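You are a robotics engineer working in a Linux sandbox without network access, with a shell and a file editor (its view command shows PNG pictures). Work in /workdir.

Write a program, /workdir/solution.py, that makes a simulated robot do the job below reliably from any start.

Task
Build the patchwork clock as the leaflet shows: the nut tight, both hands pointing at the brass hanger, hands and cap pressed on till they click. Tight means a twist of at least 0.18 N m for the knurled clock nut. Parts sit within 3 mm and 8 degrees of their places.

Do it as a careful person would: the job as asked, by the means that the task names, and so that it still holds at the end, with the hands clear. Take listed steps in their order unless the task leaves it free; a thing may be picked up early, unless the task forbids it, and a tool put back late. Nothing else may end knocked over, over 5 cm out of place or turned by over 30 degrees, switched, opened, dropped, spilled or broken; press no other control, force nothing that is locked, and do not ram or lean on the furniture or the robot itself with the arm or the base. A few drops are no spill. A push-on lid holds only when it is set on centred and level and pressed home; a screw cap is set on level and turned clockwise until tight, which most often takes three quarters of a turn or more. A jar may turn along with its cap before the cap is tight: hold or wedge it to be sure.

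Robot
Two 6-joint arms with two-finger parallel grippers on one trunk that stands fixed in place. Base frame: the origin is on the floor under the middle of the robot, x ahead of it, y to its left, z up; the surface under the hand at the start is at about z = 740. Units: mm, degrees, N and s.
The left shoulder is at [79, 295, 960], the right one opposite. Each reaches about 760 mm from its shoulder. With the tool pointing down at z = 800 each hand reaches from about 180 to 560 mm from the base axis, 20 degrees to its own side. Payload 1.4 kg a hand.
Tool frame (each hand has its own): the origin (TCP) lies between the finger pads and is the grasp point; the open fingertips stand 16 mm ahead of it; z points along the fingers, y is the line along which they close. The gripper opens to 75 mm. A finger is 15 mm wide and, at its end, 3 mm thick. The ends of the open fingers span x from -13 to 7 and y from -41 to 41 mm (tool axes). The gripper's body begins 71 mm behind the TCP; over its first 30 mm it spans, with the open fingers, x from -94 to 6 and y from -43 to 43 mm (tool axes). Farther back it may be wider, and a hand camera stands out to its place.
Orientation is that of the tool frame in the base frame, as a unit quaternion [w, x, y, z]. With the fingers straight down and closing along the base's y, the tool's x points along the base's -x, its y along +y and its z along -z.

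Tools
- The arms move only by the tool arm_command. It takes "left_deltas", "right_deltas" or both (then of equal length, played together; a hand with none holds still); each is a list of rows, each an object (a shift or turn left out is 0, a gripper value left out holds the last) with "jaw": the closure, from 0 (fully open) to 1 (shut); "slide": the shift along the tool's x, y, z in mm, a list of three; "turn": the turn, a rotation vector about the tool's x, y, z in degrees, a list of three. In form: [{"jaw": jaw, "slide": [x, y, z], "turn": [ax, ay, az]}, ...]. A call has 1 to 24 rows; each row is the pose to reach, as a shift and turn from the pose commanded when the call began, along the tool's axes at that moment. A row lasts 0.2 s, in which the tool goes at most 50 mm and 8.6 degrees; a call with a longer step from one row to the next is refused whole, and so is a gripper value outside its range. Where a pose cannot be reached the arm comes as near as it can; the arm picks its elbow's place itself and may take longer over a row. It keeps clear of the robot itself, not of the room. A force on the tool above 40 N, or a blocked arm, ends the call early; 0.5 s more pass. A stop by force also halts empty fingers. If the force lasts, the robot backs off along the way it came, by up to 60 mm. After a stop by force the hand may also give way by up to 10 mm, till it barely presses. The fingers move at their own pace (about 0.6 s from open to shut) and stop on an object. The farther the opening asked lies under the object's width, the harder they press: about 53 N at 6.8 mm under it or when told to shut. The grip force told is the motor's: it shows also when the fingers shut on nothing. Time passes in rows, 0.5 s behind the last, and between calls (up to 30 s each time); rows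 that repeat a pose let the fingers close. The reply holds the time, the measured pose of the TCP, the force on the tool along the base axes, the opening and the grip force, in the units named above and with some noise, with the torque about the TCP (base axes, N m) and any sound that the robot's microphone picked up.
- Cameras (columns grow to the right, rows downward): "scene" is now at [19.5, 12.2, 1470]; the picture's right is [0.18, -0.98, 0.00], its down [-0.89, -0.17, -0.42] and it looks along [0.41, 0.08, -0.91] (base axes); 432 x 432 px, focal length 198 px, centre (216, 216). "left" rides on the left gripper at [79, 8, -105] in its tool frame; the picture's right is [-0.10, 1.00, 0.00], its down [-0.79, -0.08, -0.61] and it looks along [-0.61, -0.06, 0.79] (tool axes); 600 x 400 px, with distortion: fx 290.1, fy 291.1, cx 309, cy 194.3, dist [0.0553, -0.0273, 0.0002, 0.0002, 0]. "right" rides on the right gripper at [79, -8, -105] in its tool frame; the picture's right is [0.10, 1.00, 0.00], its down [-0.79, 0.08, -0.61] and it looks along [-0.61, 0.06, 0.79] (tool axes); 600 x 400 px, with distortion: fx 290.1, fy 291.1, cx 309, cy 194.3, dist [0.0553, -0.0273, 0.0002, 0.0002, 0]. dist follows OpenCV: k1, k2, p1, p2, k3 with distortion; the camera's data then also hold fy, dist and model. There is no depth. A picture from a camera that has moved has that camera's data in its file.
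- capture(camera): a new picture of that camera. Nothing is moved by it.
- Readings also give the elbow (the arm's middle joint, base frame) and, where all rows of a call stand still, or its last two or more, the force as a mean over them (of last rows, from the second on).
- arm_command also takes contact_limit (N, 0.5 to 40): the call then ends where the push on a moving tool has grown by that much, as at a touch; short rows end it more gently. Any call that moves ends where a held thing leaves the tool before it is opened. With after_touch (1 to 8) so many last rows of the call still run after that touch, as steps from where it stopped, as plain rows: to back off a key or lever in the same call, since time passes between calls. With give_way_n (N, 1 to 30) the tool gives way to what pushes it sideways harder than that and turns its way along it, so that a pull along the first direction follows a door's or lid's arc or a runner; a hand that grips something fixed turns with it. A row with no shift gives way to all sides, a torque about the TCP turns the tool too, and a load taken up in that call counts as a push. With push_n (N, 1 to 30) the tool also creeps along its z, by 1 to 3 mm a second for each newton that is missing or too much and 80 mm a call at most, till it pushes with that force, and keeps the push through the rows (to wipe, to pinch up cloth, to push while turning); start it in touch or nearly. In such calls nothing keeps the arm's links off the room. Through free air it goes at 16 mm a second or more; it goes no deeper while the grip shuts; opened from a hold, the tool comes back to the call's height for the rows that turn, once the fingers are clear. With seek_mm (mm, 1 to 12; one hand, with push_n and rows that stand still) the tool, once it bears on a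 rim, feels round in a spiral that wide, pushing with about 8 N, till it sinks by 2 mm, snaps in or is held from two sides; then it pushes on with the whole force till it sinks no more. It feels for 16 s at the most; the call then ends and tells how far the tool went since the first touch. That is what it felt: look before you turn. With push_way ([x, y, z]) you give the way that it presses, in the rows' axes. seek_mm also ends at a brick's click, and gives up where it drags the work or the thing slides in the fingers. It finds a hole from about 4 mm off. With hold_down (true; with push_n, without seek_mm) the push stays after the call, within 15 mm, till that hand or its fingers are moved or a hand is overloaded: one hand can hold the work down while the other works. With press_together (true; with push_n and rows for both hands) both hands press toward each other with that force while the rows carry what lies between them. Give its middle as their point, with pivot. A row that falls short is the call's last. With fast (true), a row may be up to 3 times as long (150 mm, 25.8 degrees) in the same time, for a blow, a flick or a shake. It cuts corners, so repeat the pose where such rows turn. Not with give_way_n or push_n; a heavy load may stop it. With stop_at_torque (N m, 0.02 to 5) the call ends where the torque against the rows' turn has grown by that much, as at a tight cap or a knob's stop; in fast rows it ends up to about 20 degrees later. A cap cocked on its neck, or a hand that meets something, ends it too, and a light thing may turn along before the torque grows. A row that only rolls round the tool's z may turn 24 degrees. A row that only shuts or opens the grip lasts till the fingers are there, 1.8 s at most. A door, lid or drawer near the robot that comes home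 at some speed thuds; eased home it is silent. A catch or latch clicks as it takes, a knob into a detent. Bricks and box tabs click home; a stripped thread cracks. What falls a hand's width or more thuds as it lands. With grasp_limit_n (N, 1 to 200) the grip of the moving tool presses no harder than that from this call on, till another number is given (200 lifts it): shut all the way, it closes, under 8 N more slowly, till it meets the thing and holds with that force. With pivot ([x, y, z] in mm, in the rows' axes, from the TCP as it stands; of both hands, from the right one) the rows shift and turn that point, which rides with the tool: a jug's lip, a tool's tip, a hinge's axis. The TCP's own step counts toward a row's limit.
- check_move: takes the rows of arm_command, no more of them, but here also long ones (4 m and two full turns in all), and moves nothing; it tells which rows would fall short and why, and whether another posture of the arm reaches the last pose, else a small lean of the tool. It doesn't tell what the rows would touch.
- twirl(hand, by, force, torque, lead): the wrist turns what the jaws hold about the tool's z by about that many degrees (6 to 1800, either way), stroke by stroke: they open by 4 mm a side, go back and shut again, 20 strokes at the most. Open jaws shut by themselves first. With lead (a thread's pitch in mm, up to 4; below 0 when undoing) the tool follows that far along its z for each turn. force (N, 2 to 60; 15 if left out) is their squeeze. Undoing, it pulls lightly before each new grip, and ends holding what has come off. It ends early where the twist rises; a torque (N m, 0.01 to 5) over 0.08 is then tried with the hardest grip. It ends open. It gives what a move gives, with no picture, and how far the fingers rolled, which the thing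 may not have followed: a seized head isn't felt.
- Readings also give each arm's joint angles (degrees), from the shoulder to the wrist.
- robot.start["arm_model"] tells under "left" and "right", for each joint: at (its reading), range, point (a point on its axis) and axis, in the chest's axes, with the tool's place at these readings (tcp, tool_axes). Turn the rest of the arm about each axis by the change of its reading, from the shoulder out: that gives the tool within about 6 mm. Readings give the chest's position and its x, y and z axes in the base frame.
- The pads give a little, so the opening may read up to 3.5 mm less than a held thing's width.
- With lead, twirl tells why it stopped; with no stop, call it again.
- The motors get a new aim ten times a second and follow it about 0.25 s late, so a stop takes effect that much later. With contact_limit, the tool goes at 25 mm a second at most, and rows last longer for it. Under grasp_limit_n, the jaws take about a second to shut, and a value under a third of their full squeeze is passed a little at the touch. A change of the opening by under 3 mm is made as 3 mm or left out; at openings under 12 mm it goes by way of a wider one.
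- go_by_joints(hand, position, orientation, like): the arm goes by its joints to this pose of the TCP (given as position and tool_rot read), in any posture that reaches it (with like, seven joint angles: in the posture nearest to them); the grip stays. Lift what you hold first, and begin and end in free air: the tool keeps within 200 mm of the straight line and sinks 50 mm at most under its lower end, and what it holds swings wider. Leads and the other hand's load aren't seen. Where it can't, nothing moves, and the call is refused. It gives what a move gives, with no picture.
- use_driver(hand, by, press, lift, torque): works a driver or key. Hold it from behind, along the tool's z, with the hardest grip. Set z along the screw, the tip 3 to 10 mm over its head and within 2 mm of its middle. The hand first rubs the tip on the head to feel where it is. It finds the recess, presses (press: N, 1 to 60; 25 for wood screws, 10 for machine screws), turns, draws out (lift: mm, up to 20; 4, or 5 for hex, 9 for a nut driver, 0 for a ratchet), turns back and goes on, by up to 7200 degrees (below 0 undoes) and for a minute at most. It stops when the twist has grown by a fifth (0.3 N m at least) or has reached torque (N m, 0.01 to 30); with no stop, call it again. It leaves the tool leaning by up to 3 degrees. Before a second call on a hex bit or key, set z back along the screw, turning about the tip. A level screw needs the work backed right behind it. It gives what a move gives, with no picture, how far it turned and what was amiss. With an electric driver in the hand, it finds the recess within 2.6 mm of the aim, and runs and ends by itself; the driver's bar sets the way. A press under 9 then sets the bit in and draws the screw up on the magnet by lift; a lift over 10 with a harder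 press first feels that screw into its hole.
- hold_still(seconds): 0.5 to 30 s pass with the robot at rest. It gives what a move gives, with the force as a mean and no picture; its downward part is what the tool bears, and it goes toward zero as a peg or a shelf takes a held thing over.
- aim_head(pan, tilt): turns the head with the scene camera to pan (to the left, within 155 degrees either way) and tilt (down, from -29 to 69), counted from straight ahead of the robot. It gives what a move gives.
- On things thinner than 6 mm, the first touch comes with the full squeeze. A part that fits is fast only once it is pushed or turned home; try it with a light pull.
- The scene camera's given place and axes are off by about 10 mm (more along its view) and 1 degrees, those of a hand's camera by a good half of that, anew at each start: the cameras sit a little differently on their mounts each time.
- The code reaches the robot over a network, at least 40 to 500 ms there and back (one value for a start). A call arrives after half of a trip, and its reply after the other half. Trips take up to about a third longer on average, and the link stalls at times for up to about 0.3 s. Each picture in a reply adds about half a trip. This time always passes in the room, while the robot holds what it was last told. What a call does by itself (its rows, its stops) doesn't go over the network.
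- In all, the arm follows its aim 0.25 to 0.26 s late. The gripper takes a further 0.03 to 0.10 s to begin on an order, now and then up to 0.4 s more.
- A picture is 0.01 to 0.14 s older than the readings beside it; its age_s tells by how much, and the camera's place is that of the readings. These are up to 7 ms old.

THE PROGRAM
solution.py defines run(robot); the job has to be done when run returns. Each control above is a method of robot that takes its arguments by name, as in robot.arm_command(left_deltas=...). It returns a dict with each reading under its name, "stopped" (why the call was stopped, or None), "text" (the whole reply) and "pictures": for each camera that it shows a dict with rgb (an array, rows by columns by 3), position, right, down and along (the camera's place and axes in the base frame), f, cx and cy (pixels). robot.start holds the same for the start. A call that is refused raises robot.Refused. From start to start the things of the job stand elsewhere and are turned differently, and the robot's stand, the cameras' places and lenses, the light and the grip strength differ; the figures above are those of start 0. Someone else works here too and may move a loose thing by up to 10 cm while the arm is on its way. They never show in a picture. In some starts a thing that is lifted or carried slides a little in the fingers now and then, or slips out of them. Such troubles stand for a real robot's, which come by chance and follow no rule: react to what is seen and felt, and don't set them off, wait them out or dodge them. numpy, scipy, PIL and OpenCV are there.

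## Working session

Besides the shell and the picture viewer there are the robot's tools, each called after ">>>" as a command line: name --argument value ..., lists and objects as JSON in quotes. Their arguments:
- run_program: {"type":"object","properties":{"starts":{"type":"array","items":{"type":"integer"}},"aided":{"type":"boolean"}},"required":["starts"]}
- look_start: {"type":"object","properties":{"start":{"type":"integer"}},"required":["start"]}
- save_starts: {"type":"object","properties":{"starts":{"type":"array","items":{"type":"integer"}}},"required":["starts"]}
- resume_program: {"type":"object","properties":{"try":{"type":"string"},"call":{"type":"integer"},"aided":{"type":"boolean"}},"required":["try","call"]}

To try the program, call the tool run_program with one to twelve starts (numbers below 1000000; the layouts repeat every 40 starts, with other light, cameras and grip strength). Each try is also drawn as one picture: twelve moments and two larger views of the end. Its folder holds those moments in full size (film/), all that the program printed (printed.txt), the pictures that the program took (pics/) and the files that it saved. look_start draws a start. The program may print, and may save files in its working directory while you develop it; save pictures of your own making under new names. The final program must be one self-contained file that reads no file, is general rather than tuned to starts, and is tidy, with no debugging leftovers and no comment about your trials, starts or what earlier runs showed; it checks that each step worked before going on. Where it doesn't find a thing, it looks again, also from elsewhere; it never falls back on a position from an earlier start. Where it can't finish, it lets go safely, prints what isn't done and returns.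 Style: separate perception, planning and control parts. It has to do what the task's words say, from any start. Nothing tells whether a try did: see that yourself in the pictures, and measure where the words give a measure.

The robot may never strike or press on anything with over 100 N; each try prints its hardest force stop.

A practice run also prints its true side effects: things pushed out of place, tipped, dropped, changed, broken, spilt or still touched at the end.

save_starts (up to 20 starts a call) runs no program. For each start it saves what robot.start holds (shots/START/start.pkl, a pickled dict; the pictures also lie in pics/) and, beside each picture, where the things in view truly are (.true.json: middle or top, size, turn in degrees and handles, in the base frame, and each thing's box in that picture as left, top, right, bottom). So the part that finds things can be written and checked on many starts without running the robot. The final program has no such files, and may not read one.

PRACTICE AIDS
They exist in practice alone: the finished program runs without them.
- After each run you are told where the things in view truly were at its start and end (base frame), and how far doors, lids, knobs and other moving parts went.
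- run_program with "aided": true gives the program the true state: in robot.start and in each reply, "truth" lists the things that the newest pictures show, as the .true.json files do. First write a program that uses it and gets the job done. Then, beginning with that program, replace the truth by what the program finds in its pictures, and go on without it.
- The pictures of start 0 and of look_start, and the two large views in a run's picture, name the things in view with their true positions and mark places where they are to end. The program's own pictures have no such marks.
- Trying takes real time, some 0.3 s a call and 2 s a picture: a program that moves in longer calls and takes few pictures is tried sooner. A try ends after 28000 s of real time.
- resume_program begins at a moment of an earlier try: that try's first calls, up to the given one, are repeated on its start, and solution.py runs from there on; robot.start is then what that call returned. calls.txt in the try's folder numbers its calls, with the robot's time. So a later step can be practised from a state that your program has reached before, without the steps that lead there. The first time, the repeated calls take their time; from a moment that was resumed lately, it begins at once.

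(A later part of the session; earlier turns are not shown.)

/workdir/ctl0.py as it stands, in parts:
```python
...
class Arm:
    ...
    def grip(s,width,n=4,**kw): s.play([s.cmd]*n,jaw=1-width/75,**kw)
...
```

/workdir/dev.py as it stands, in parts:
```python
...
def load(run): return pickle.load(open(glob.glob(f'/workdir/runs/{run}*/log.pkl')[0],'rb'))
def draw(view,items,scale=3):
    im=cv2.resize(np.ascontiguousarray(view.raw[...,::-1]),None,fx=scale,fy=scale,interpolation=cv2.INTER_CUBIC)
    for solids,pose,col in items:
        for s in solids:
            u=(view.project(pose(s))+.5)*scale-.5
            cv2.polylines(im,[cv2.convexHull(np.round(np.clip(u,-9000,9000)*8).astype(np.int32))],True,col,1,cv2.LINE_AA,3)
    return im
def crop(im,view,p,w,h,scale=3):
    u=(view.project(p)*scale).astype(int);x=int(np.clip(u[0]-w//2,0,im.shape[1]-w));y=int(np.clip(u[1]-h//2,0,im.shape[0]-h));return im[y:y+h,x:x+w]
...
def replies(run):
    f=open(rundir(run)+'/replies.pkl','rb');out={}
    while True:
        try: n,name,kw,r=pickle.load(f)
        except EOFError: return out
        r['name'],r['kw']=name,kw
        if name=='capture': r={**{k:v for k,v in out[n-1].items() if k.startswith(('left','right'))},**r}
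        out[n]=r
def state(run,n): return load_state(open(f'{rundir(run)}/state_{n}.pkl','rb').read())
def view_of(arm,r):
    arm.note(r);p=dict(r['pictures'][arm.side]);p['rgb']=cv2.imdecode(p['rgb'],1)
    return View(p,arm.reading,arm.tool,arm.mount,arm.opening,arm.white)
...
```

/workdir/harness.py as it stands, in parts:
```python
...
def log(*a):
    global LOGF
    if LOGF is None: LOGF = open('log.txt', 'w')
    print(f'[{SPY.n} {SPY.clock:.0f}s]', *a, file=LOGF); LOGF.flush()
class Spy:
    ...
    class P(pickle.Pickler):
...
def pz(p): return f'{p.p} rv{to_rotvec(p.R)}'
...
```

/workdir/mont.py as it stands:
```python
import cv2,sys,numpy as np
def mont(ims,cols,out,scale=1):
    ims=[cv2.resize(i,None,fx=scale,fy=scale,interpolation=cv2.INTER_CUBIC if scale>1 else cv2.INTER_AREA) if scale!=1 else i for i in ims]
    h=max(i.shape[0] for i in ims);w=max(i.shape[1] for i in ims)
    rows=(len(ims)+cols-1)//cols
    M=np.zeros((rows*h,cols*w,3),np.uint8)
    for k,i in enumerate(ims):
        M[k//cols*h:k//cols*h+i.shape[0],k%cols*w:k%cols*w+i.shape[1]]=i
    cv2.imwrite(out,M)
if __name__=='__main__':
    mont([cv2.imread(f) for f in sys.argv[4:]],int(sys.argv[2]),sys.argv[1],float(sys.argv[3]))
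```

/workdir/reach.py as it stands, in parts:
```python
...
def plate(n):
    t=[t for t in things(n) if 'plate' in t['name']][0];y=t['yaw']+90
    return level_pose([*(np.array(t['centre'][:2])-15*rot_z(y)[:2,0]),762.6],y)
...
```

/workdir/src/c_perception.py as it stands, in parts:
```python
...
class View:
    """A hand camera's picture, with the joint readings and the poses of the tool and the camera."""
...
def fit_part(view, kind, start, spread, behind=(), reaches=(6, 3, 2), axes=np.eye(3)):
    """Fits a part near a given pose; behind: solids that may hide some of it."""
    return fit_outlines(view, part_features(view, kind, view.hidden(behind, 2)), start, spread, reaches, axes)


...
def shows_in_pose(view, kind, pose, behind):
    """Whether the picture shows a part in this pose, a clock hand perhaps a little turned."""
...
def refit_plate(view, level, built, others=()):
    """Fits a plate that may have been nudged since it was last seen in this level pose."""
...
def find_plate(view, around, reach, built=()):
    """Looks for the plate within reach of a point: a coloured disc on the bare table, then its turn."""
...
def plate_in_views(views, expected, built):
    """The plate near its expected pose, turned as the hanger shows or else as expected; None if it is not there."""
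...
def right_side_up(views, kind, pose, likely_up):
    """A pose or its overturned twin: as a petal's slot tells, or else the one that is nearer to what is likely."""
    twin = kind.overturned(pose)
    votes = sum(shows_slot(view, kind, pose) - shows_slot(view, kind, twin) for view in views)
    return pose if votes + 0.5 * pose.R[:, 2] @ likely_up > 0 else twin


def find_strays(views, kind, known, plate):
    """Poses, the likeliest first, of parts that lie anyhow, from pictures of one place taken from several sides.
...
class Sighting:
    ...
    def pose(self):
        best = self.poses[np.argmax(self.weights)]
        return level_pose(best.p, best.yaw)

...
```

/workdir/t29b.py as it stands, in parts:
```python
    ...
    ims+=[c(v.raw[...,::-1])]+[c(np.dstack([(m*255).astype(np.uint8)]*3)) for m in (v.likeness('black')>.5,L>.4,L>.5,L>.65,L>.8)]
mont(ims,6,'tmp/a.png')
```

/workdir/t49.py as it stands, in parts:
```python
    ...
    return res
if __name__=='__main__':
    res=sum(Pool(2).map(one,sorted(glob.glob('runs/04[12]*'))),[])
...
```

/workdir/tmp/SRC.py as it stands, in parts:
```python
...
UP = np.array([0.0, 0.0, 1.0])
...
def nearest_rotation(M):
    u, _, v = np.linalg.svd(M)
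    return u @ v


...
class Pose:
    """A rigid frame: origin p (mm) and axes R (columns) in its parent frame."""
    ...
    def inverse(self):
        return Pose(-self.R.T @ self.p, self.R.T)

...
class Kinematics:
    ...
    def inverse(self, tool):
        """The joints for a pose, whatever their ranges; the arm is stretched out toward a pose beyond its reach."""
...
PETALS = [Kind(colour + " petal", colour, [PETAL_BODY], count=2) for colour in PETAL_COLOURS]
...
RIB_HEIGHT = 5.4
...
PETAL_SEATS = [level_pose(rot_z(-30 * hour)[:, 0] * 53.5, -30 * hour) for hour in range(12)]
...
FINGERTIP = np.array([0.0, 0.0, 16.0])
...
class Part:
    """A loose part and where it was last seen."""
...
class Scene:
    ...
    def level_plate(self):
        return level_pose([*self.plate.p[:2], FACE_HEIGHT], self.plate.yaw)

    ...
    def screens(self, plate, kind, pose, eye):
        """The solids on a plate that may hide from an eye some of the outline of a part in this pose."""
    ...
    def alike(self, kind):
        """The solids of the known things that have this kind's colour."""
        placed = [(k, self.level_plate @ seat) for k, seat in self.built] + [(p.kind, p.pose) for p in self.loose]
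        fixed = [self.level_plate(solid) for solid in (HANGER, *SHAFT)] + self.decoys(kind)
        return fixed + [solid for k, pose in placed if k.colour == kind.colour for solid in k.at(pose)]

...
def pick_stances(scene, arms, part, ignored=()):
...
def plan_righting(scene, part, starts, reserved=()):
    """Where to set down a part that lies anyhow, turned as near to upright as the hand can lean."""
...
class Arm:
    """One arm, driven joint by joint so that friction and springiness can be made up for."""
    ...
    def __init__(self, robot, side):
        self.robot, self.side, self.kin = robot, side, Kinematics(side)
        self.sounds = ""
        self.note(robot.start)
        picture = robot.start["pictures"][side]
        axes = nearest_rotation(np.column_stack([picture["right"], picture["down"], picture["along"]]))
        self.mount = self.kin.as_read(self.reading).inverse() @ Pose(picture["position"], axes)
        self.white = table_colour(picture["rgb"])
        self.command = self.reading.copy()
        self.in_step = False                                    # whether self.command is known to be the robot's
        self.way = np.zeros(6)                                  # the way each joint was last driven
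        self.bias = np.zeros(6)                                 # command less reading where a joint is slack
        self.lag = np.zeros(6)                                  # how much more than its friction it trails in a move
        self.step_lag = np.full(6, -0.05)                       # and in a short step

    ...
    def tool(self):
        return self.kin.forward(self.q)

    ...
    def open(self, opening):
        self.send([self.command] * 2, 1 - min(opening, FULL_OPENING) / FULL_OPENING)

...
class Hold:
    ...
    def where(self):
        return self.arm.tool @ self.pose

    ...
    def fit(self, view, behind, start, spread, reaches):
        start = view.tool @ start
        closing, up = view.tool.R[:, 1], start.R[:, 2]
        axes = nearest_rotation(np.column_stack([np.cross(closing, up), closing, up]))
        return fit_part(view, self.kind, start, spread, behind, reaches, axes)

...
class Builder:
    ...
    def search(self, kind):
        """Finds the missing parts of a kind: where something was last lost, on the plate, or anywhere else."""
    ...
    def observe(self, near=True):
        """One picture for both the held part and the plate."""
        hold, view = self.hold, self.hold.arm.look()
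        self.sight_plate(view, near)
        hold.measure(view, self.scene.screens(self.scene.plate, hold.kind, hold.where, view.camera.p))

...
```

```bash
cd /workdir && grep -n "class Kinematics" -A95 src/a_geometry.py; cat /tmp/bash_jobs.1000/741e2c05c60a/stdout | tail -20
```

```text
119:class Kinematics:
120-    """Closed-form kinematics of one arm. Joints: base, shoulder, elbow, wrist pitch, wrist yaw, roll.
121-
122-    offsets: the true joint angles less the readings. The readings of the tool's place are right at one pose.
123-    """
124-
125-    SHOULDER_OUT = 20.0
126-    UPPER_ARM = 264.0
127-    FOREARM = np.array([245.0, 0.0, 60.0])
128-    WRIST = 74.0
129-    HAND = np.array([166.3, 0.0, -44.0])
130-    FLANGE_TO_TOOL = np.array([[0.0, 0, 1], [0, 1, 0], [-1, 0, 0]])
131-    FOOT_TILT = -1.1
132-    USUAL_OFFSETS = np.array([0, 1.1, 0, 0, 0, 0])
133-    OFFSET_SPREADS = np.array([0.5, 0.35, 0.45, 2.5, 1.5, 2.8])
134-
135-    def __init__(self, side, offsets=USUAL_OFFSETS):
136-        self.sign = 1 if side == "right" else -1
137-        self.base = np.array([60.0, -300.0 * self.sign, 960.0])
138-        self.low = np.array([-148.0, -88, -62, -88, -88, -118])    # the elbow is kept from straightening
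139-        self.high = np.array([148.0, 118, 85, 88, 88, 118])
140-        self.offsets, self.foot = offsets, Pose()
141-        trusted, tilt = Pose([400, self.base[1], 860], TOOL_DOWN), rot_y(self.FOOT_TILT)
142-        self.foot = Pose(trusted.p - tilt @ self.forward(self.inverse(trusted) + offsets).p, tilt)
143-
144-    def joints_from_reading(self, angles):
145-        s = self.sign
146-        return np.array([s * angles[0], angles[1], angles[3] - 90, angles[4], s * (90 - angles[5]), s * angles[6]])
147-
148-    def reading_from_joints(self, q):
149-        s = self.sign
150-        return [float(v) for v in (s * q[0], q[1], 0, q[2] + 90, q[3], 90 - s * q[4], s * q[5])]
151-
152-    def chain(self, q):
153-        """The tool's pose, and a point and the direction of each joint's axis."""
154-        R1 = rot_z(q[0])
155-        R2 = R1 @ rot_y(q[1])
156-        R3 = R2 @ rot_y(q[2])
157-        R4 = R3 @ rot_y(q[3])
158-        R5 = R4 @ rot_z(q[4])
159-        R6 = R5 @ rot_x(q[5])
160-        shoulder = self.base + R1[:, 0] * self.SHOULDER_OUT
161-        elbow = shoulder + R2[:, 2] * self.UPPER_ARM
162-        pitch = elbow + R3 @ self.FOREARM
163-        wrist = pitch + R4[:, 0] * self.WRIST
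164-        points = np.array([self.base, shoulder, elbow, pitch, wrist, wrist])
165-        axes = np.array([UP, R1[:, 1], R1[:, 1], R1[:, 1], R4[:, 2], R5[:, 0]])
166-        return self.foot @ Pose(wrist + R6 @ self.HAND, R6 @ self.FLANGE_TO_TOOL), self.foot(points), axes @ self.foot.R.T
167-
168-    def forward(self, q):
169-        return self.chain(q)[0]
170-
171-    def mirroring(self, q):
172-        """The tool's pose when this arm stands as the left one would with these joints, or as its mirror image."""
173-        return self.forward(np.array(q) * [-self.sign, 1, 1, 1, -self.sign, -self.sign])
174-
175-    def as_read(self, reading):
176-        """The tool's pose as the robot reckons it from readings or commands of the joints."""
177-        return self.foot.inverse() @ self.forward(reading)
178-
179-    def jacobian(self, q, point=None):
180-        """Shift of a point on the tool (mm) and turn of the tool (degrees) for each degree of each joint."""
181-        tool, points, axes = self.chain(q)
182-        point = tool.p if point is None else point
183-        return np.vstack([np.cross(axes, point - points).T * np.pi / 180, axes.T])
184-
185-    def inverse(self, tool):
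186-        """The joints for a pose, whatever their ranges; the arm is stretched out toward a pose beyond its reach."""
187-        tool = self.foot.inverse() @ tool
188-        flange = tool.R @ self.FLANGE_TO_TOOL.T
189-        wrist = tool.p - flange @ self.HAND - self.base
190-        q1 = bearing(wrist)
191-        M = rot_z(-q1) @ flange
192-        pitch = np.arctan2(-M[2, 0], M[0, 0])
193-        x = np.hypot(wrist[0], wrist[1]) - self.SHOULDER_OUT - self.WRIST * np.cos(pitch)
194-        z = wrist[2] + self.WRIST * np.sin(pitch)
195-        a, b = self.UPPER_ARM, np.hypot(*self.FOREARM[::2])
196-        span = min(max(np.hypot(x, z), 40), a + b - 0.1)
197-        q2 = np.arctan2(x, z) - np.arccos((a * a + span * span - b * b) / (2 * a * span))
198-        q3 = np.pi - np.arccos((a * a + b * b - span * span) / (2 * a * b)) - np.arctan2(*self.FOREARM[::2])
199-        q5, q6 = np.arcsin(min(max(M[1, 0], -1), 1)), np.arctan2(-M[1, 2], M[1, 1])
200-        return np.r_[q1, np.degrees([q2, q3, pitch - q2 - q3, q5, q6])]
201-
202-    def margin(self, q):
203-        """Degrees left to the nearest end of a joint's range."""
204-        return float(min((q - self.offsets - self.low).min(), (self.high + self.offsets - q).min()))
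205-
206-    def nearest(self, tool, point):
207-        """Joints for a pose; where it is out of reach, the tool leans so that the point on it keeps its place."""
208-        q, low, high = self.inverse(tool), self.low + self.offsets + 3, self.high + self.offsets - 3
209-        if self.margin(q) >= 3:
210-            return q
211-        q, weight = np.clip(q, low, high), np.array([1, 1, 1, 0.15, 0.15, 0.15])
212-        for _ in range(15):
213-            now = self.forward(q)
214-            error = np.r_[tool(point) - now(point), to_rotvec(tool.R @ now.R.T)] * weight
24
def sub(f,a,b,cnt=1):
    s=open(f).read();assert a in s,(f,a);open(f,'w').write(s.replace(a,b,cnt))
def between(f,a,b,new):
    s=open(f).read();i=s.index(a);j=s.index(b,i) if b else len(s);open(f,'w').write(s[:i]+new+s[j:])
A,B,C,D,E,F=['/workdir/src/'+n for n in ('a_geometry.py','b_shapes.py','c_perception.py','d_planning.py','e_control.py','f_task.py')]
```

```bash
cd /workdir && cat > t26.py <<'E'
from dev import *
R=replies('050_start26');b=state('050_start26',528);arm=b.arms[1];sc=b.scene
class Rb: start={**R[0],'pictures':{c:{**p,'rgb':cv2.imdecode(p['rgb'],1)} for c,p in R[0]['pictures'].items()}}
m0=Arm(Rb,'right').mount
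def clean_view(arm,run,n,opening):
    f=f'runs/{run}/pics/{n:03d}_{arm.side}';p=json.load(open(f+'.json'));p['rgb']=cv2.imread(f+'.png')[...,::-1].copy()
    cam=Pose(p['position'],nearest_rotation(np.column_stack([p['right'],p['down'],p['along']])))
    arm.reading=arm.kin.inverse(arm.kin.foot@cam@m0.inverse());arm.opening=opening
    return View(p,arm.reading,arm.tool,arm.mount,opening,arm.white)
if __name__=='__main__':
    v=clean_view(arm,'049_start26',585,58.1);sc.plate=find_plate(v,sc.plate.p,130,sc.built).pose if 0 else sc.plate
    ims=[]
    for n in (585,589,592,595,598,601):
        v=clean_view(arm,'049_start26',n,58.1);arm.look=lambda:v
        b.observe(near=n>585);h=b.hold
        r=sc.plate.inverse()@h.where;r=min(PETAL_SEATS,key=lambda s:np.linalg.norm(s.p-r.p)).inverse()@r
        print(n,pz(r),'hold',pz(h.pose@h.grip.tool),'%.2f'%h.agreement,'plate',sc.plate.p,sc.plate.tilt,'tool z',arm.tool(FINGERTIP))
        ims.append(crop(draw(v,[(h.kind.solids,h.where,(0,255,0))]),v,h.where.p,600,450))
    mont(ims,3,'tmp/a.png')
E
python t26.py; sed -n 545,560p runs/049_start26/calls.txt
```

```text
585 [ 5.74  6.46 21.68] rv[-0.15  0.88 -0.47] hold [ 0.73  0.03 -0.46] rv[ 0.79 -1.07  0.36] 0.77 plate [372.49  26.18 764.02] 0.68509152161336 tool z [324.53  -8.88 793.19]
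589 [6.82 0.74 6.37] rv[ 0.76 -0.15  0.99] hold [ 0.28  0.35 -0.5 ] rv[ 0.92 -0.5  -0.19] 0.85 plate [373.29  24.93 763.41] 0.574348349201606 tool z [321.51  -5.71 776.87]
592 [-2.85 -0.43  6.35] rv[0.09 1.44 0.83] hold [ 0.19  0.33 -0.47] rv[ 0.45 -0.74 -0.08] 0.86 plate [373.89  24.49 763.01] 0.6398480356601925 tool z [329.76  -0.22 776.45]
595 [1.99 0.5  5.9 ] rv[0.49 0.62 0.65] hold [-0.11  0.3  -0.11] rv[ 0.83 -0.57  0.01] 0.82 plate [374.03  24.28 763.24] 0.6383636753127877 tool z [326.35  -3.97 776.52]
598 [-3.02 -0.15  6.38] rv[-0.1   1.13  1.38] hold [ 0.17  0.19 -0.5 ] rv[ 0.03 -0.85 -0.58] 0.85 plate [373.88  24.48 763.36] 0.6203119633243984 tool z [330.06  -0.4  776.79]
601 [-0.4   0.32  2.58] rv[0.38 0.68 0.56] hold [ 0.24  0.11 -0.76] rv[ 0.66 -0.52  0.13] 0.77 plate [372.5   25.32 763.4 ] 0.6265168765189355 tool z [326.47  -1.39 772.87]
545 1190.3 s capture
546 1192.9 s arm_command
547 1196.1 s arm_command
548 1196.3 s capture
549 1198.4 s arm_command
550 1199.7 s arm_command
551 1200.9 s arm_command
552 1204.4 s arm_command
553 1204.6 s capture
554 1205.9 s go_by_joints
555 1207.2 s arm_command
556 1208.4 s arm_command
557 1211.9 s arm_command
558 1217.8 s arm_command
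559 1218.8 s arm_command
560 1224.3 s arm_command
```

View /workdir/tmp/a.png

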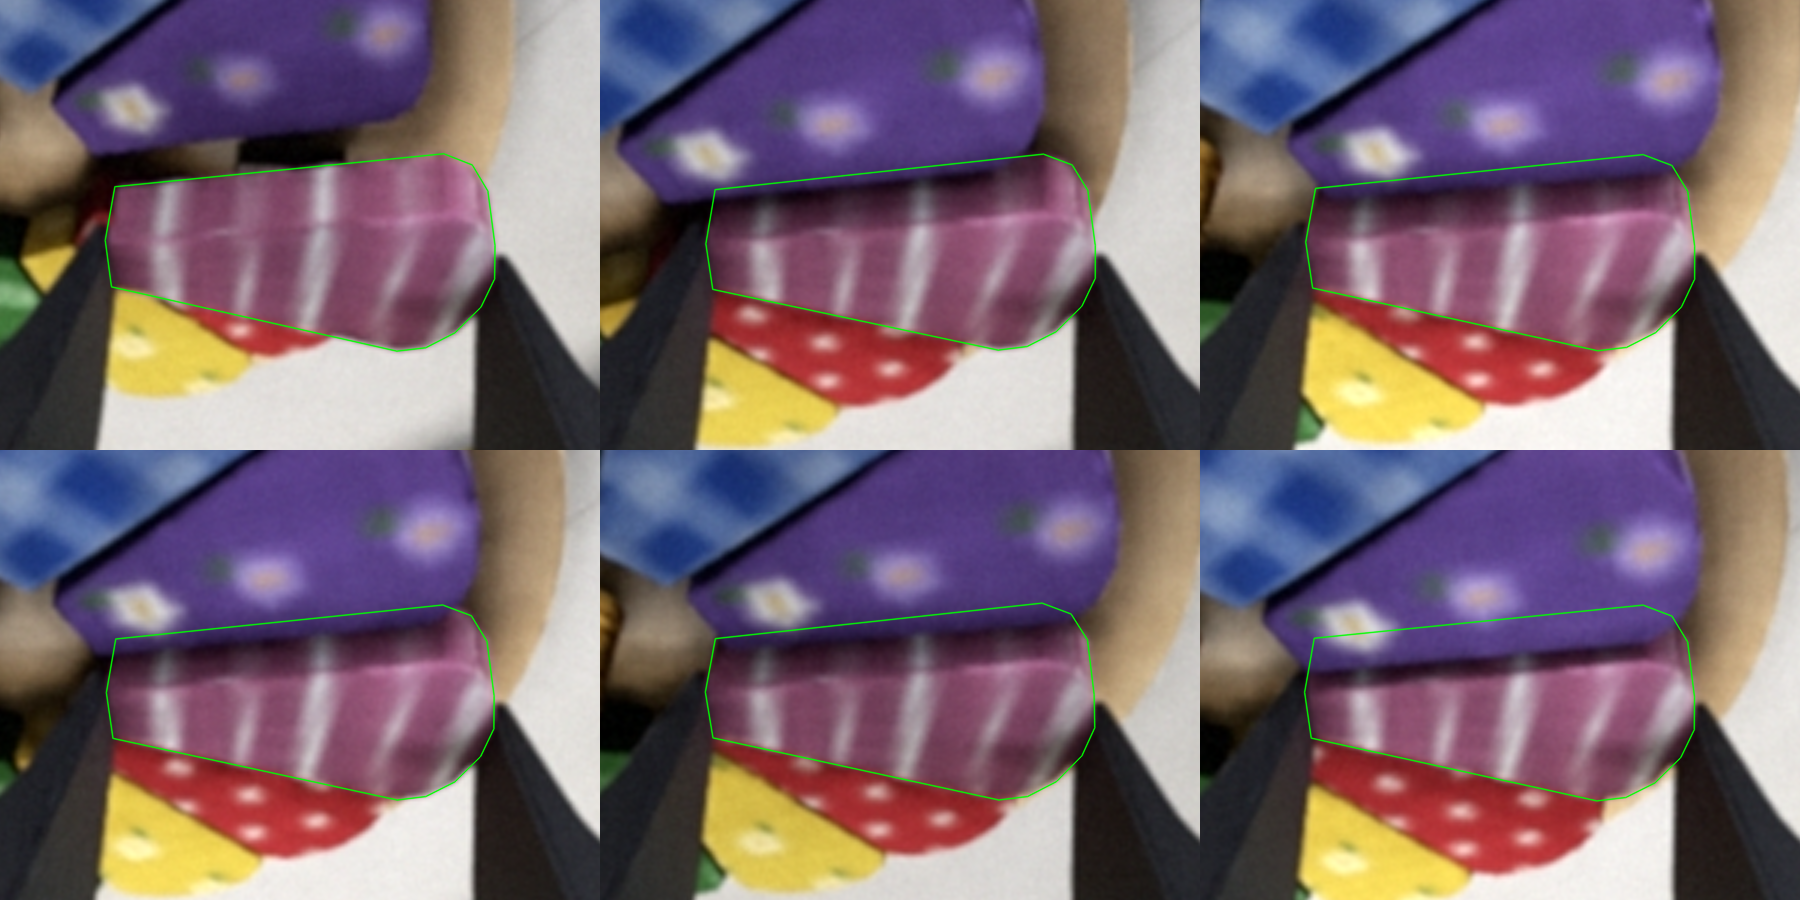

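```bash
cd /workdir && cat /tmp/bash_jobs.1000/741e2c05c60a/stdout | tail -20; cat > t26b.py <<'E'
from dev import *
R=replies('050_start26');b=state('050_start26',725);sc=b.scene
class Rb: start={**R[0],'pictures':{c:{**p,'rgb':cv2.imdecode(p['rgb'],1)} for c,p in R[0]['pictures'].items()}}
M0={s:Arm(Rb,s).mount for s in ('left','right')}
def clean_view(n,opening=75,run='049_start26'):
    f=glob.glob(f'runs/{run}/pics/{n:03d}_*.png')[0][:-4];arm=b.arms['right' in f];p=json.load(open(f+'.json'));p['rgb']=cv2.imread(f+'.png')[...,::-1].copy()
    cam=Pose(p['position'],nearest_rotation(np.column_stack([p['right'],p['down'],p['along']])))
    arm.reading=arm.kin.inverse(arm.kin.foot@cam@M0[arm.side].inverse());arm.opening=opening
    return View(p,arm.reading,arm.tool,arm.mount,opening,arm.white)
pink=PETALS[-1];seat=PETAL_SEATS[5]
sc.built=[(k,s) for k,s in sc.built if s is not seat]
sc.plate=plate_in_views([clean_view(n) for n in (691,693,696)],sc.plate,sc.built);print(sc.plate.p,sc.plate.yaw,(sc.plate@seat).p)
rel=lambda p:pz((sc.level_plate@seat).inverse()@p)
if __name__=='__main__':
  for ns in ((701,704,706),(739,741,743),(748,750,753),(756,758,761),(767,769,771)):
    views=[clean_view(n) for n in ns]
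    for pose in find_strays(views,pink,sc.alike(pink),sc.plate)[:1]:
        pose=right_side_up(views,pink,pose,UP);print(ns,rel(pose))
        part=Part(pink,pose);sc.loose.append(part);st=pick_stances(sc,b.arms,part)
        print('   ',[(s.arm.side,s.grip.span,s.grip.lean,round(s.cost,1)) for s in st[:5]],len(st));p=plan_righting(sc,part,st);print('   ',p and (p.start.grip.span,p.start.grip.lean));sc.loose.remove(part)
E
python t26b.py
```

```text
24
def sub(f,a,b,cnt=1):
    s=open(f).read();assert a in s,(f,a);open(f,'w').write(s.replace(a,b,cnt))
def between(f,a,b,new):
    s=open(f).read();i=s.index(a);j=s.index(b,i) if b else len(s);open(f,'w').write(s[:i]+new+s[j:])
A,B,C,D,E,F=['/workdir/src/'+n for n in ('a_geometry.py','b_shapes.py','c_perception.py','d_planning.py','e_control.py','f_task.py')]
3c3
< 037_start11  16 asked [[463.0, 511.0]] new [] lost [('green petal', [463.0, 511.0])] spots 61 safe [538, 451] []
---
> 037_start11  16 asked [[463.0, 511.0]] new [('minute hand', [288.0, -223.0])] lost [('minute hand', [295.0, -219.0]), ('green petal', [463.0, 511.0])] spots 62 safe [538, 451] []
11c11
< 037_start8  16 asked [[299.0, -359.0]] new [] lost [('minute hand', [299.0, -359.0])] spots 90 safe [549, 395] []
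---
> 037_start8  16 asked [[299.0, -359.0], [486.0, 174.0], [453.0, 20.0]] new [] lost [('minute hand', [299.0, -359.0])] spots 90 safe [549, 395] []
[371.83  22.2  763.06] 1.506742400720972 [326.22  -5.75 762.33]
(701, 704, 706) [-2.44  0.05  3.26] rv[ 2.23  8.65 -1.14]
    [('left', 58.9, 0, np.float64(9.2)), ('right', 58.9, 0, np.float64(10.2)), ('right', 58.9, 0, np.float64(10.7))] 3
    (58.9, 0)
(739, 741, 743) [-2.74 -0.77  2.53] rv[ 3.91  8.07 -1.69]
    [('left', 57.5, 10, np.float64(5.6)), ('right', 57.5, 10, np.float64(6.2)), ('right', 57.5, 30, np.float64(7.0)), ('left', 57.5, 0, np.float64(7.5)), ('right', 57.5, 0, np.float64(8.2))] 8
    (57.5, 0)
(748, 750, 753) [2.3  1.87 4.03] rv[-5.26 20.35  3.48]
    [('left', 36.3, 30, np.float64(6.2)), ('right', 36.3, -20, np.float64(7.1)), ('left', 36.3, -20, np.float64(8.0)), ('left', 36.3, 20, np.float64(8.2)), ('right', 36.3, -30, np.float64(9.1))] 7
    (36.3, -20)
(756, 758, 761) [1.08 0.54 5.26] rv[-6.29 22.75  2.63]
    [('right', 36.3, -10, np.float64(4.4)), ('left', 36.3, 40, np.float64(4.6)), ('left', 36.3, -10, np.float64(5.7)), ('right', 36.3, -20, np.float64(6.4)), ('left', 36.3, 30, np.float64(6.6))] 13
    (36.3, -10)
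(767, 769, 771) [-3.18  0.51  1.63] rv[ 4.6   9.38 -1.69]
    [('left', 57.5, 0, np.float64(7.6)), ('right', 57.5, 0, np.float64(8.2)), ('right', 57.5, 10, np.float64(9.6)), ('right', 57.5, 0, np.float64(11.5))] 4
    (57.5, 0)
```

```bash
cd /workdir && cat > t26c.py <<'E'
from t26b import *
ims=[]
for n in (606,615,617,620,701,704,706,708,710,730,732,734,739,741,743,775,777,780,782,784,787,790,792,796,810,812):
    v=clean_view(n);fit=refit_plate(v,sc.level_plate,[(k,s) for k,s in sc.built if n>640 or k is not pink]);P=fit.pose
    out=[]
    for dx in (0,):
        st=P@seat@Pose([dx,0,RIB_HEIGHT]);scr=sc.screens(P,pink,st,v.camera.p)
        for beh,spread in (((),[6,6,2,5,5,6]),(scr,[6,6,2,5,5,6]),(scr,[5,5,.5,1,1,1])):
            f=fit_part(v,pink,st,spread,beh,(10,6,3,2));r=(P@seat).inverse()@f.pose
            out.append(f'{r.p.round(1)} t{r.tilt:2.0f} a{f.agreement:.2f} v{f.visible:.2f}')
    st=P@seat
    print(n,'%.2f'%fit.agreement,*out,shows_in_pose(v,pink,st,sc.screens(P,pink,st,v.camera.p)),sep=' | ')
E
python t26c.py; cat /tmp/bash_jobs.1000/741e2c05c60a/stderr; cut -c1-220 tmp/stock_after.txt
```

```text
[371.83  22.2  763.06] 1.506742400720972 [326.22  -5.75 762.33]
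606 | 0.64 | [ 2.4 -5.3  1.1] t15 a0.69 v1.00 | [ 0.6 -4.4  0.5] t26 a0.64 v0.65 | [ 2.9 -0.5  4.5] t 5 a0.69 v0.65 | False
615 | 0.73 | [2.4 0.2 2.9] t17 a0.68 v1.00 | [-2.6 -1.3  4.8] t 3 a0.55 v0.64 | [-2.7 -2.   5.4] t 1 a0.55 v0.63 | False
617 | 0.77 | [0.8 1.9 5. ] t12 a0.61 v1.00 | [-0.9 -0.4  5. ] t 9 a0.46 v0.57 | [-3.6 -2.   5.4] t 0 a0.42 v0.57 | False
620 | 0.68 | [3.8 0.3 3.8] t24 a0.68 v1.00 | [ 0.2 -0.6  4.6] t16 a0.74 v0.68 | [-4.6 -2.2  5.3] t 0 a0.62 v0.62 | True
701 | 0.71 | [ 0.7 -3.8  4.4] t14 a0.55 v1.00 | [2.1 0.4 5.7] t 9 a0.77 v0.70 | [ 1.  -0.1  5.4] t 1 a0.47 v0.71 | False
704 | 0.65 | [1.2 0.4 2. ] t 5 a0.85 v1.00 | [1.2 0.4 2. ] t 5 a0.85 v1.00 | [2.5 0.4 5. ] t 0 a0.81 v1.00 | True
706 | 0.67 | [ 2.5 -0.2  3.1] t 9 a0.53 v1.00 | [ 0.9 -0.2  2.7] t19 a0.60 v0.74 | [-2.2 -1.7  5.4] t 1 a0.59 v0.65 | True
708 | 0.57 | [-0.6 -0.3  2.1] t 7 a0.87 v1.00 | [-0.6 -0.3  2.1] t 7 a0.87 v1.00 | [1.6 0.2 5.2] t 1 a0.72 v1.00 | True
710 | 0.49 | [-0.4 -0.4  2.6] t 8 a0.83 v1.00 | [-0.4 -0.4  2.6] t 8 a0.83 v1.00 | [1.  0.1 4.4] t 3 a0.64 v1.00 | True
730 | 0.66 | [3.9 0.3 5.3] t 2 a0.91 v0.54 | [3.9 0.3 5.3] t 2 a0.91 v0.54 | [4.  0.3 5.4] t 0 a0.89 v0.54 | True
732 | 0.64 | [2.4 0.9 0.6] t 5 a0.51 v1.00 | [-0.9 -1.4  4.5] t 1 a0.52 v0.63 | [-2.7 -2.2  5.3] t 1 a0.61 v0.62 | True
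734 | 0.74 | [0.3 1.7 5.1] t13 a0.53 v1.00 | [-3.6 -0.8  4.9] t 6 a0.62 v0.57 | [-3.8 -2.2  5.4] t 0 a0.37 v0.57 | False
739 | 0.73 | [-0.  -2.9  4.7] t11 a0.53 v1.00 | [2.5 0.4 5.7] t 9 a0.83 v0.70 | [3.4 0.1 5.4] t 1 a0.40 v0.71 | False
741 | 0.65 | [0.8 0.  1.9] t 6 a0.87 v1.00 | [0.8 0.  1.9] t 6 a0.87 v1.00 | [2.2 0.2 5. ] t 0 a0.79 v1.00 | True
743 | 0.67 | [ 1.5 -0.4  2.3] t17 a0.52 v1.00 | [ 1.1 -0.5  2.6] t19 a0.63 v0.73 | [-2.4 -2.1  5.4] t 1 a0.57 v0.65 | True
775 | 0.64 | [ 1.6 -0.2  1. ] t23 a0.51 v1.00 | [2.8 0.5 2.6] t12 a0.74 v0.66 | [-2.4 -2.2  5.4] t 1 a0.53 v0.62 | True
777 | 0.74 | [-2.9  2.   5.2] t14 a0.66 v1.00 | [-3.3 -0.4  4.9] t 6 a0.77 v0.57 | [-3.3 -1.7  5.4] t 0 a0.37 v0.59 | False
780 | 0.66 | [4.  0.3 3.3] t24 a0.72 v1.00 | [3.3 0.  4.3] t24 a0.90 v0.77 | [-4.8 -2.2  5.3] t 0 a0.62 v0.60 | True
782 | 0.62 | [2.1 0.2 0.7] t25 a0.49 v1.00 | [2.6 0.9 2. ] t16 a0.66 v0.74 | [-2.4 -2.   5.3] t 1 a0.58 v0.62 | False
784 | 0.73 | [1.2 2.3 4.8] t12 a0.57 v1.00 | [-0.1 -0.8  5.5] t 9 a0.67 v0.57 | [-2.6 -2.3  5.4] t 0 a0.48 v0.57 | False
787 | 0.68 | [3.2 0.2 3.2] t21 a0.56 v1.00 | [ 0.  -0.7  4.7] t16 a0.73 v0.69 | [-4.9 -2.3  5.3] t 0 a0.68 v0.60 | False
790 | 0.63 | [3.2 0.3 1.9] t11 a0.63 v1.00 | [-1.3 -1.9  4.9] t 5 a0.54 v0.64 | [-2.5 -2.2  5.3] t 1 a0.54 v0.63 | False
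792 | 0.74 | [-2.8  1.9  5.2] t14 a0.70 v1.00 | [-1.9 -0.4  5.3] t10 a0.56 v0.56 | [-4.3 -2.   5.4] t 1 a0.54 v0.57 | False
796 | 0.69 | [3.7 0.1 3.8] t24 a0.77 v1.00 | [ 3.  -0.2  4.7] t24 a0.93 v0.75 | [-4.6 -2.3  5.3] t 0 a0.69 v0.60 | True
810 | 0.65 | [3.9 0.2 5.2] t 3 a0.91 v0.53 | [3.9 0.2 5.2] t 3 a0.91 v0.53 | [4.1 0.4 5.3] t 0 a0.94 v0.53 | True
812 | 0.64 | [2.7 0.3 2.7] t18 a0.64 v1.00 | [4.5 0.4 1.2] t20 a0.56 v0.75 | [-2.7 -2.2  5.4] t 1 a0.57 v0.62 | False

real	5m8.935s
user	9m45.317s
sys	0m1.583s

real	5m46.389s
user	10m57.949s
sys	0m1.384s
037_start1 tape ([171.0, -91.0], -0.0, 0.4) 15 asked [[431.0, -508.0], [293.0, -511.0], [160.0, -167.0], [690.0, -152.0]] new [] lost [('pink petal', [431.0, -509.0]), ('minute hand', [293.0, -511.0])] spots 107 safe [48
037_start10 tape ([171.0, -2.0], 0.2, 0.5) 13 asked [[302.0, 388.0], [360.0, -485.0], [623.0, 389.0], [353.0, -408.0]] new [] lost [('purple petal', [302.0, 388.0]), ('purple petal', [360.0, -485.0]), ('red petal', [624.
037_start11 tape ([171.0, 71.0], -0.0, 0.5) 16 asked [[463.0, 511.0]] new [('minute hand', [288.0, -223.0])] lost [('minute hand', [295.0, -219.0]), ('green petal', [463.0, 511.0])] spots 62 safe [538, 451] []
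037_start12 tape ([272.0, 106.0], -0.1, 0.5) 14 asked [[397.0, 547.0], [595.0, 536.0], [430.0, -340.0], [790.0, 226.0], [232.0, -407.0], [369.0, -226.0]] new [] lost [('red petal', [397.0, 548.0]), ('nut', [595.0, 536.0]
037_start15 tape ([322.0, 139.0], -0.1, 0.5) 17 asked [] new [] lost [] spots 132 safe [575, 407] [('yellow petal', [698.0, -26.0], ('right', [28.0, 85.0, -55.0, 11.0, -3.0, -86.0], [-64.0, -28.0, -0.0])), ('cap', [752.0
037_start2 tape ([170.0, 40.0], -0.1, 0.5) 16 asked [[339.0, -404.0]] new [] lost [('red petal', [340.0, -404.0])] spots 69 safe [481, 401] []
037_start3 tape ([221.0, 154.0], -0.2, 0.5) 16 asked [[494.0, 557.0]] new [] lost [('nut', [494.0, 557.0])] spots 166 safe [581, 401] []
037_start4 tape ([171.0, 44.0], -0.2, 0.4) 15 asked [[366.0, 437.0], [361.0, 535.0]] new [] lost [('yellow petal', [366.0, 437.0]), ('medallion', [361.0, 535.0])] spots 154 safe [536, 396] []
037_start5 tape ([271.0, 25.0], -0.1, 0.7) 16 asked [[611.0, -421.0], [827.0, 202.0], [842.0, 257.0]] new [] lost [('cap', [611.0, -421.0])] spots 112 safe [496, 522] []
037_start7 tape ([170.0, 68.0], 0.0, 0.5) 16 asked [[437.0, 479.0]] new [] lost [('green petal', [437.0, 479.0])] spots 112 safe [609, 505] []
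037_start8 tape ([221.0, 86.0], -0.1, 0.5) 16 asked [[299.0, -359.0], [486.0, 174.0], [453.0, 20.0]] new [] lost [('minute hand', [299.0, -359.0])] spots 90 safe [549, 395] []
037_start9 tape ([221.0, -63.0], -0.0, 0.5) 14 asked [[568.0, -487.0], [489.0, -426.0], [344.0, -557.0], [782.0, 90.0], [358.0, -86.0]] new [] lost [('cap', [568.0, -487.0]), ('pink petal', [490.0, -427.0]), ('minute han
038_start0 tape ([271.0, 89.0], -0.0, 0.5) 16 asked [[413.0, 595.0], [515.0, -517.0]] new [] lost [('green petal', [414.0, 596.0])] spots 114 safe [546, 432] []
038_start13 tape ([171.0, 74.0], 0.1, 0.5) 14 asked [[398.0, 585.0], [370.0, 503.0], [241.0, 536.0]] new [] lost [('red petal', [398.0, 586.0]), ('purple petal', [370.0, 503.0]), ('yellow petal', [241.0, 537.0])] spots 6
038_start14 tape ([272.0, 94.0], -0.3, 0.5) 16 asked [[404.0, 557.0]] new [] lost [('medallion', [404.0, 557.0])] spots 127 safe [582, 453] []
038_start15 tape ([321.0, 71.0], -0.1, 0.5) 17 asked [] new [] lost [] spots 67 safe [576, 407] [('cap', [752.0, -130.0], ('right', [14.0, 84.0, -57.0, 21.0, -14.0, 105.0], [-70.0, 8.0, -0.0]))]
038_start16 tape ([171.0, 109.0], 0.1, 0.5) 16 asked [[335.0, 506.0]] new [] lost [('blue petal', [335.0, 507.0])] spots 50 safe [581, 395] []
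038_start17 tape ([271.0, 96.0], -0.3, 0.5) 17 asked [] new [] lost [] spots 75 safe [571, 395] []
038_start18 tape ([172.0, -116.0], 0.1, 0.4) 16 asked [[556.0, -106.0]] new [] lost [('yellow petal', [167.0, 45.0])] spots 125 safe [395, 534] []
038_start19 tape ([272.0, 42.0], 0.2, 0.4) 17 asked [] new [] lost [] spots 184 safe [632, 395] []
038_start2 tape ([171.0, 41.0], -0.1, 0.5) 17 asked [] new [('yellow petal', [514.0, -330.0])] lost [('yellow petal', [506.0, -330.0])] spots 66 safe [480, 476] []
038_start4 tape ([171.0, 46.0], -0.2, 0.5) 15 asked [[366.0, 438.0], [361.0, 536.0], [612.0, 177.0]] new [] lost [('yellow petal', [366.0, 438.0]), ('medallion', [361.0, 536.0])] spots 156 safe [535, 396] []
038_start5 tape ([271.0, 25.0], -0.1, 0.6) 17 asked [] new [] lost [] spots 110 safe [498, 522] []
038_start6 tape ([271.0, 30.0], -0.1, 0.4) 16 asked [[419.0, 467.0]] new [] lost [('nut', [419.0, 467.0])] spots 107 safe [520, 403] []
```

```bash
cd /workdir && for d in runs/03[5-9]_* runs/04[0-8]_* runs/050_*; do [ -f $d/log.txt ] && grep -H "petal does not seem\|does not go onto" $d/log.txt; done | cut -c1-140; echo; cat runs/03[5-9]_*/log.txt runs/04[0-8]_*/log.txt | grep -c "FIT_PETAL"; grep -H "petal" runs/049_*/printed.txt | grep -v start26 | cut -c1-140
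python - <<'E'
import glob,re,numpy as np
rows=[]
for f in sorted(glob.glob('/workdir/runs/04[0-8]_*/log.txt')+glob.glob('/workdir/runs/038_*/log.txt')):
    kind=None
    for l in open(f):
        m=re.search(r'FEEL (\w+) (\w+)',l)
        if m: kind=m[1] if m[2]=='petal' else None
        m=re.search(r'FELT (\w+) \[(.*?)\] TRUE \[(.*?)\]',l)
        if m and kind: rows.append((kind,m[1]=='True',*map(float,m[2].split()),*map(float,m[3].split()),f[14:28],l.split()[0]))
T=[r for r in rows if r[1]]
print(len(T),'true z hist',np.unique([r[7] for r in T],return_counts=True))
for r in T:
    if r[7]>=3: print(r)
print()
for r in rows:
    if not r[1] and r[7]<5: print(r)
E
```

```text
runs/036_start0/log.txt:[1119 2198s] TROUBLE in pass_step the hour hand does not go onto the shaft
runs/036_start0/log.txt:[1317 2566s] TROUBLE in pass_step the minute hand does not go onto the shaft
runs/036_start1/log.txt:[484 998s] TROUBLE in find_rib the purple petal does not go onto its rib
runs/036_start1/log.txt:[1020 2127s] TROUBLE in pass_step the hour hand does not go onto the shaft
runs/036_start10/log.txt:[168 351s] TROUBLE in find_rib the red petal does not go onto its rib
runs/036_start10/log.txt:[1220 2321s] TROUBLE in pass_step the hour hand does not go onto the shaft
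runs/036_start10/log.txt:[1343 2540s] TROUBLE in pass_step the hour hand does not go onto the shaft
runs/036_start10/log.txt:[1455 2737s] TROUBLE in pass_step the hour hand does not go onto the shaft
runs/036_start10/log.txt:[1562 2922s] TROUBLE in pass_step the hour hand does not go onto the shaft
runs/036_start10/log.txt:[1671 3115s] TROUBLE in pass_step the hour hand does not go onto the shaft
runs/036_start2/log.txt:[372 746s] TROUBLE in find_rib the blue petal does not go onto its rib
runs/036_start2/log.txt:[467 917s] TROUBLE in find_rib the blue petal does not go onto its rib
runs/036_start2/log.txt:[563 1085s] TROUBLE in find_rib the blue petal does not go onto its rib
runs/036_start2/log.txt:[851 1630s] TROUBLE in find_rib the purple petal does not go onto its rib
runs/036_start4/log.txt:[265 586s] TROUBLE in find_rib the yellow petal does not go onto its rib
runs/036_start4/log.txt:[450 952s] TROUBLE in find_rib the yellow petal does not go onto its rib
runs/036_start4/log.txt:[768 1541s] TROUBLE in find_rib the blue petal does not go onto its rib
runs/036_start4/log.txt:[1043 2136s] TROUBLE in find_rib the pink petal does not go onto its rib
runs/036_start4/log.txt:[1140 2306s] TROUBLE in find_rib the pink petal does not go onto its rib
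runs/036_start4/log.txt:[1280 2560s] TROUBLE in find_rib the pink petal does not go onto its rib
runs/036_start5/log.txt:[546 1185s] TROUBLE in find_rib the pink petal does not go onto its rib
runs/036_start5/log.txt:[639 1378s] TROUBLE in find_rib the pink petal does not go onto its rib
runs/036_start5/log.txt:[798 1732s] TROUBLE in find_rib the pink petal does not go onto its rib
runs/036_start5/log.txt:[914 1972s] TROUBLE in find_rib the pink petal does not go onto its rib
runs/036_start5/log.txt:[1488 3231s] TROUBLE in pass_step the hour hand does not go onto the shaft
runs/036_start5/log.txt:[1593 3447s] TROUBLE in pass_step the hour hand does not go onto the shaft
runs/036_start6/log.txt:[1051 2489s] TROUBLE in pass_step the hour hand does not go onto the shaft
runs/036_start6/log.txt:[1275 2974s] TROUBLE in pass_step the minute hand does not go onto the shaft
runs/036_start8/log.txt:[245 526s] TROUBLE in find_rib the red petal does not go onto its rib
runs/036_start8/log.txt:[687 1322s] TROUBLE in find_rib the pink petal does not go onto its rib
runs/036_start8/log.txt:[844 1614s] TROUBLE in find_rib the pink petal does not go onto its rib
runs/036_start8/log.txt:[1303 2581s] TROUBLE in pass_step the hour hand does not go onto the shaft
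runs/036_start8/log.txt:[1415 2782s] TROUBLE in pass_step the hour hand does not go onto the shaft
runs/036_start8/log.txt:[1529 2987s] TROUBLE in pass_step the hour hand does not go onto the shaft
runs/036_start9/log.txt:[625 1194s] TROUBLE in find_rib the pink petal does not go onto its rib
runs/037_start12/log.txt:[757 1684s] TROUBLE in fit_petal the pink petal does not go onto its rib
runs/038_start15/log.txt:[292 618s] TROUBLE in fit_petal the yellow petal does not go onto its rib
runs/038_start15/log.txt:[682 1422s] TROUBLE in fit_petal the blue petal does not go onto its rib
runs/038_start19/log.txt:[411 913s] TROUBLE in fit_petal the yellow petal does not go onto its rib
runs/038_start19/log.txt:[567 1248s] TROUBLE in fit_petal the green petal does not go onto its rib
runs/038_start2/log.txt:[477 1054s] TROUBLE in fit_petal the blue petal does not go onto its rib
runs/041_start14/log.txt:[510 1040s] TROUBLE in fit_petal the blue petal does not go onto its rib
runs/041_start14/log.txt:[602 1233s] TROUBLE in fit_petal the purple petal does not seem to sit in its place
runs/041_start15/log.txt:[302 673s] TROUBLE in fit_petal the yellow petal does not go onto its rib
runs/041_start15/log.txt:[622 1314s] TROUBLE in fit_petal the blue petal does not go onto its rib
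runs/041_start9/log.txt:[586 1218s] TROUBLE in fit_petal the pink petal does not go onto its rib
runs/042_start40/log.txt:[613 1340s] TROUBLE in fit_petal the pink petal does not go onto its rib
runs/042_start42/log.txt:[291 644s] TROUBLE in fit_petal the yellow petal does not go onto its rib
runs/042_start57/log.txt:[550 1146s] TROUBLE in fit_petal the blue petal does not go onto its rib
runs/046_start17/log.txt:[641 1330s] TROUBLE in fit_petal the pink petal does not go onto its rib
runs/046_start92/log.txt:[435 934s] TROUBLE in fit_petal the blue petal does not go onto its rib
runs/050_start26/log.txt:[602 1303s] TROUBLE in fit_petal the pink petal does not go onto its rib

864
runs/049_start20/printed.txt:the green petal does not go onto its rib; trying again
runs/049_start20/printed.txt:the green petal has moved; trying again
runs/049_start20/printed.txt:the pink petal has moved; trying again
runs/049_start20/printed.txt:the pink petal is no longer there; trying again
runs/049_start20/printed.txt:the pink petal is no longer there; trying again
runs/049_start23/printed.txt:the blue petal does not go onto its rib; trying again
runs/049_start23/printed.txt:the blue petal does not go onto its rib; trying again
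runs/049_start23/printed.txt:the pink petal has moved; trying again
runs/049_start25/printed.txt:the fingers missed the red petal; trying again
runs/049_start25/printed.txt:the blue petal has moved; trying again
runs/049_start28/printed.txt:the green petal has moved; trying again
552 true z hist (array([0., 1., 2., 3.]), array([342, 138,  58,  14]))
('blue', True, 1.27, -0.65, -2.92, -0.3, 0.3, 3.0, '038_start15/lo', '[796')
('pink', True, -0.38, -1.09, -2.73, -0.1, -0.4, 3.0, '038_start15/lo', '[998')
('pink', True, 0.14, -0.68, -2.89, -0.2, 0.4, 3.0, '038_start19/lo', '[845')
('pink', True, 0.14, -1.71, -3.01, -0.0, -0.3, 3.0, '041_start10/lo', '[650')
('blue', True, 1.03, 0.52, -2.74, -1.0, 0.5, 3.0, '041_start12/lo', '[369')
('pink', True, -0.07, -2.08, -3.76, 0.2, -0.2, 3.0, '041_start13/lo', '[623')
('pink', True, -1.39, -2.29, -2.82, -1.1, -1.0, 3.0, '041_start15/lo', '[932')
('blue', True, 1.14, 0.49, -3.12, -0.2, 0.5, 3.0, '041_start17/lo', '[519')
('green', True, 0.14, 0.71, -3.29, 0.1, 0.4, 3.0, '041_start18/lo', '[248')
('pink', True, 0.02, -0.94, -3.27, -0.0, -0.3, 3.0, '042_start47/lo', '[723')
('pink', True, 0.58, -0.71, -2.97, 0.2, -0.0, 3.0, '042_start56/lo', '[525')
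('green', True, -0.02, 0.74, -2.88, -0.7, -0.0, 3.0, '046_start17/lo', '[334')
('pink', True, -0.38, -0.66, -3.17, -0.9, 0.2, 3.0, '046_start81/lo', '[487')
('pink', True, 0.08, -0.55, -2.76, -0.2, -0.0, 3.0, '046_start92/lo', '[621')

('yellow', False, -0.48, 0.15, -1.84, -1.2, -0.0, 3.0, '038_start15/lo', '[224')
('yellow', False, -0.7, -0.59, -0.65, 0.4, 0.1, 3.0, '038_start15/lo', '[246')
('yellow', False, -1.18, -0.11, -0.18, -0.9, 0.6, 4.0, '038_start15/lo', '[268')
('blue', False, 0.15, 0.31, -1.93, 0.3, -0.8, 3.0, '038_start15/lo', '[614')
('blue', False, 0.11, 0.92, -2.34, -0.3, 1.3, 3.0, '038_start15/lo', '[636')
('blue', False, 0.62, 0.7, -2.17, -0.4, 0.3, 3.0, '038_start15/lo', '[680')
('yellow', False, -0.11, -0.67, -2.26, 0.1, -0.3, 3.0, '038_start19/lo', '[343')
('yellow', False, 0.04, -0.79, -1.86, -1.0, 0.5, 3.0, '038_start19/lo', '[365')
('yellow', False, -0.03, -0.77, -1.48, -0.9, -0.6, 4.0, '038_start19/lo', '[387')
('yellow', False, -0.15, -0.97, -1.41, -1.0, 0.4, 4.0, '038_start19/lo', '[409')
('green', False, -3.63, -1.35, -1.67, -0.4, -0.3, 2.0, '038_start19/lo', '[544')
('blue', False, -0.29, -0.24, -1.79, -0.0, 0.9, 3.0, '038_start2/log', '[439')
('blue', False, 1.22, -0.5, -0.53, -0.0, 0.9, 4.0, '038_start2/log', '[461')
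('green', False, -2.22, -0.63, -2.28, 0.3, 1.2, 0.0, '041_start10/lo', '[316')
('blue', False, 1.17, 0.54, -2.13, -0.7, 0.7, 4.0, '041_start14/lo', '[442')
('blue', False, 1.56, 0.25, -1.35, -0.6, -0.3, 4.0, '041_start14/lo', '[464')
('yellow', False, 0.76, -0.23, -1.56, -0.6, 0.5, 3.0, '041_start15/lo', '[249')
('yellow', False, 1.09, 0.21, -0.34, -0.6, 0.5, 4.0, '041_start15/lo', '[293')
('blue', False, 0.01, 0.49, -1.15, -0.6, -0.1, 4.0, '041_start15/lo', '[554')
('yellow', False, 0.0, 0.42, -2.35, 0.0, -0.5, 3.0, '041_start5/log', '[178')
('yellow', False, 0.17, -0.15, -2.22, -0.7, -0.5, 3.0, '042_start42/lo', '[223')
('yellow', False, 1.56, 0.59, -0.3, -0.8, 0.5, 3.0, '042_start42/lo', '[267')
('yellow', False, 0.85, 0.74, -0.8, 0.1, 1.1, 3.0, '042_start42/lo', '[289')
('blue', False, 0.6, 0.58, -2.36, -0.1, -0.6, 3.0, '042_start57/lo', '[482')
('blue', False, 0.99, 0.41, -1.46, 0.1, 0.4, 4.0, '042_start57/lo', '[504')
('blue', False, 1.05, 0.01, -1.17, 0.1, 0.4, 4.0, '042_start57/lo', '[526')
('pink', False, 0.54, 1.65, -2.52, -0.9, 0.3, 4.0, '046_start17/lo', '[573')
('pink', False, 0.06, 1.17, -1.97, -0.3, -0.5, 4.0, '046_start17/lo', '[595')
('pink', False, -0.04, 1.28, -1.84, -1.1, -0.9, 4.0, '046_start17/lo', '[617')
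('pink', False, 0.39, 1.06, -1.43, -1.1, -0.9, 4.0, '046_start17/lo', '[639')
('blue', False, 0.65, 0.32, -2.66, -0.7, 0.4, 3.0, '046_start92/lo', '[367')
('blue', False, 0.78, -0.01, -2.58, 0.3, 0.5, 3.0, '046_start92/lo', '[389')
('blue', False, 0.87, -0.01, -2.68, -0.7, 0.4, 3.0, '046_start92/lo', '[411')
('blue', False, 0.92, 0.11, -2.39, -0.7, 0.4, 3.0, '046_start92/lo', '[433')
('pink', False, 0.15, -0.3, -2.5, -0.0, -0.0, 3.0, '046_start95/lo', '[752')
```

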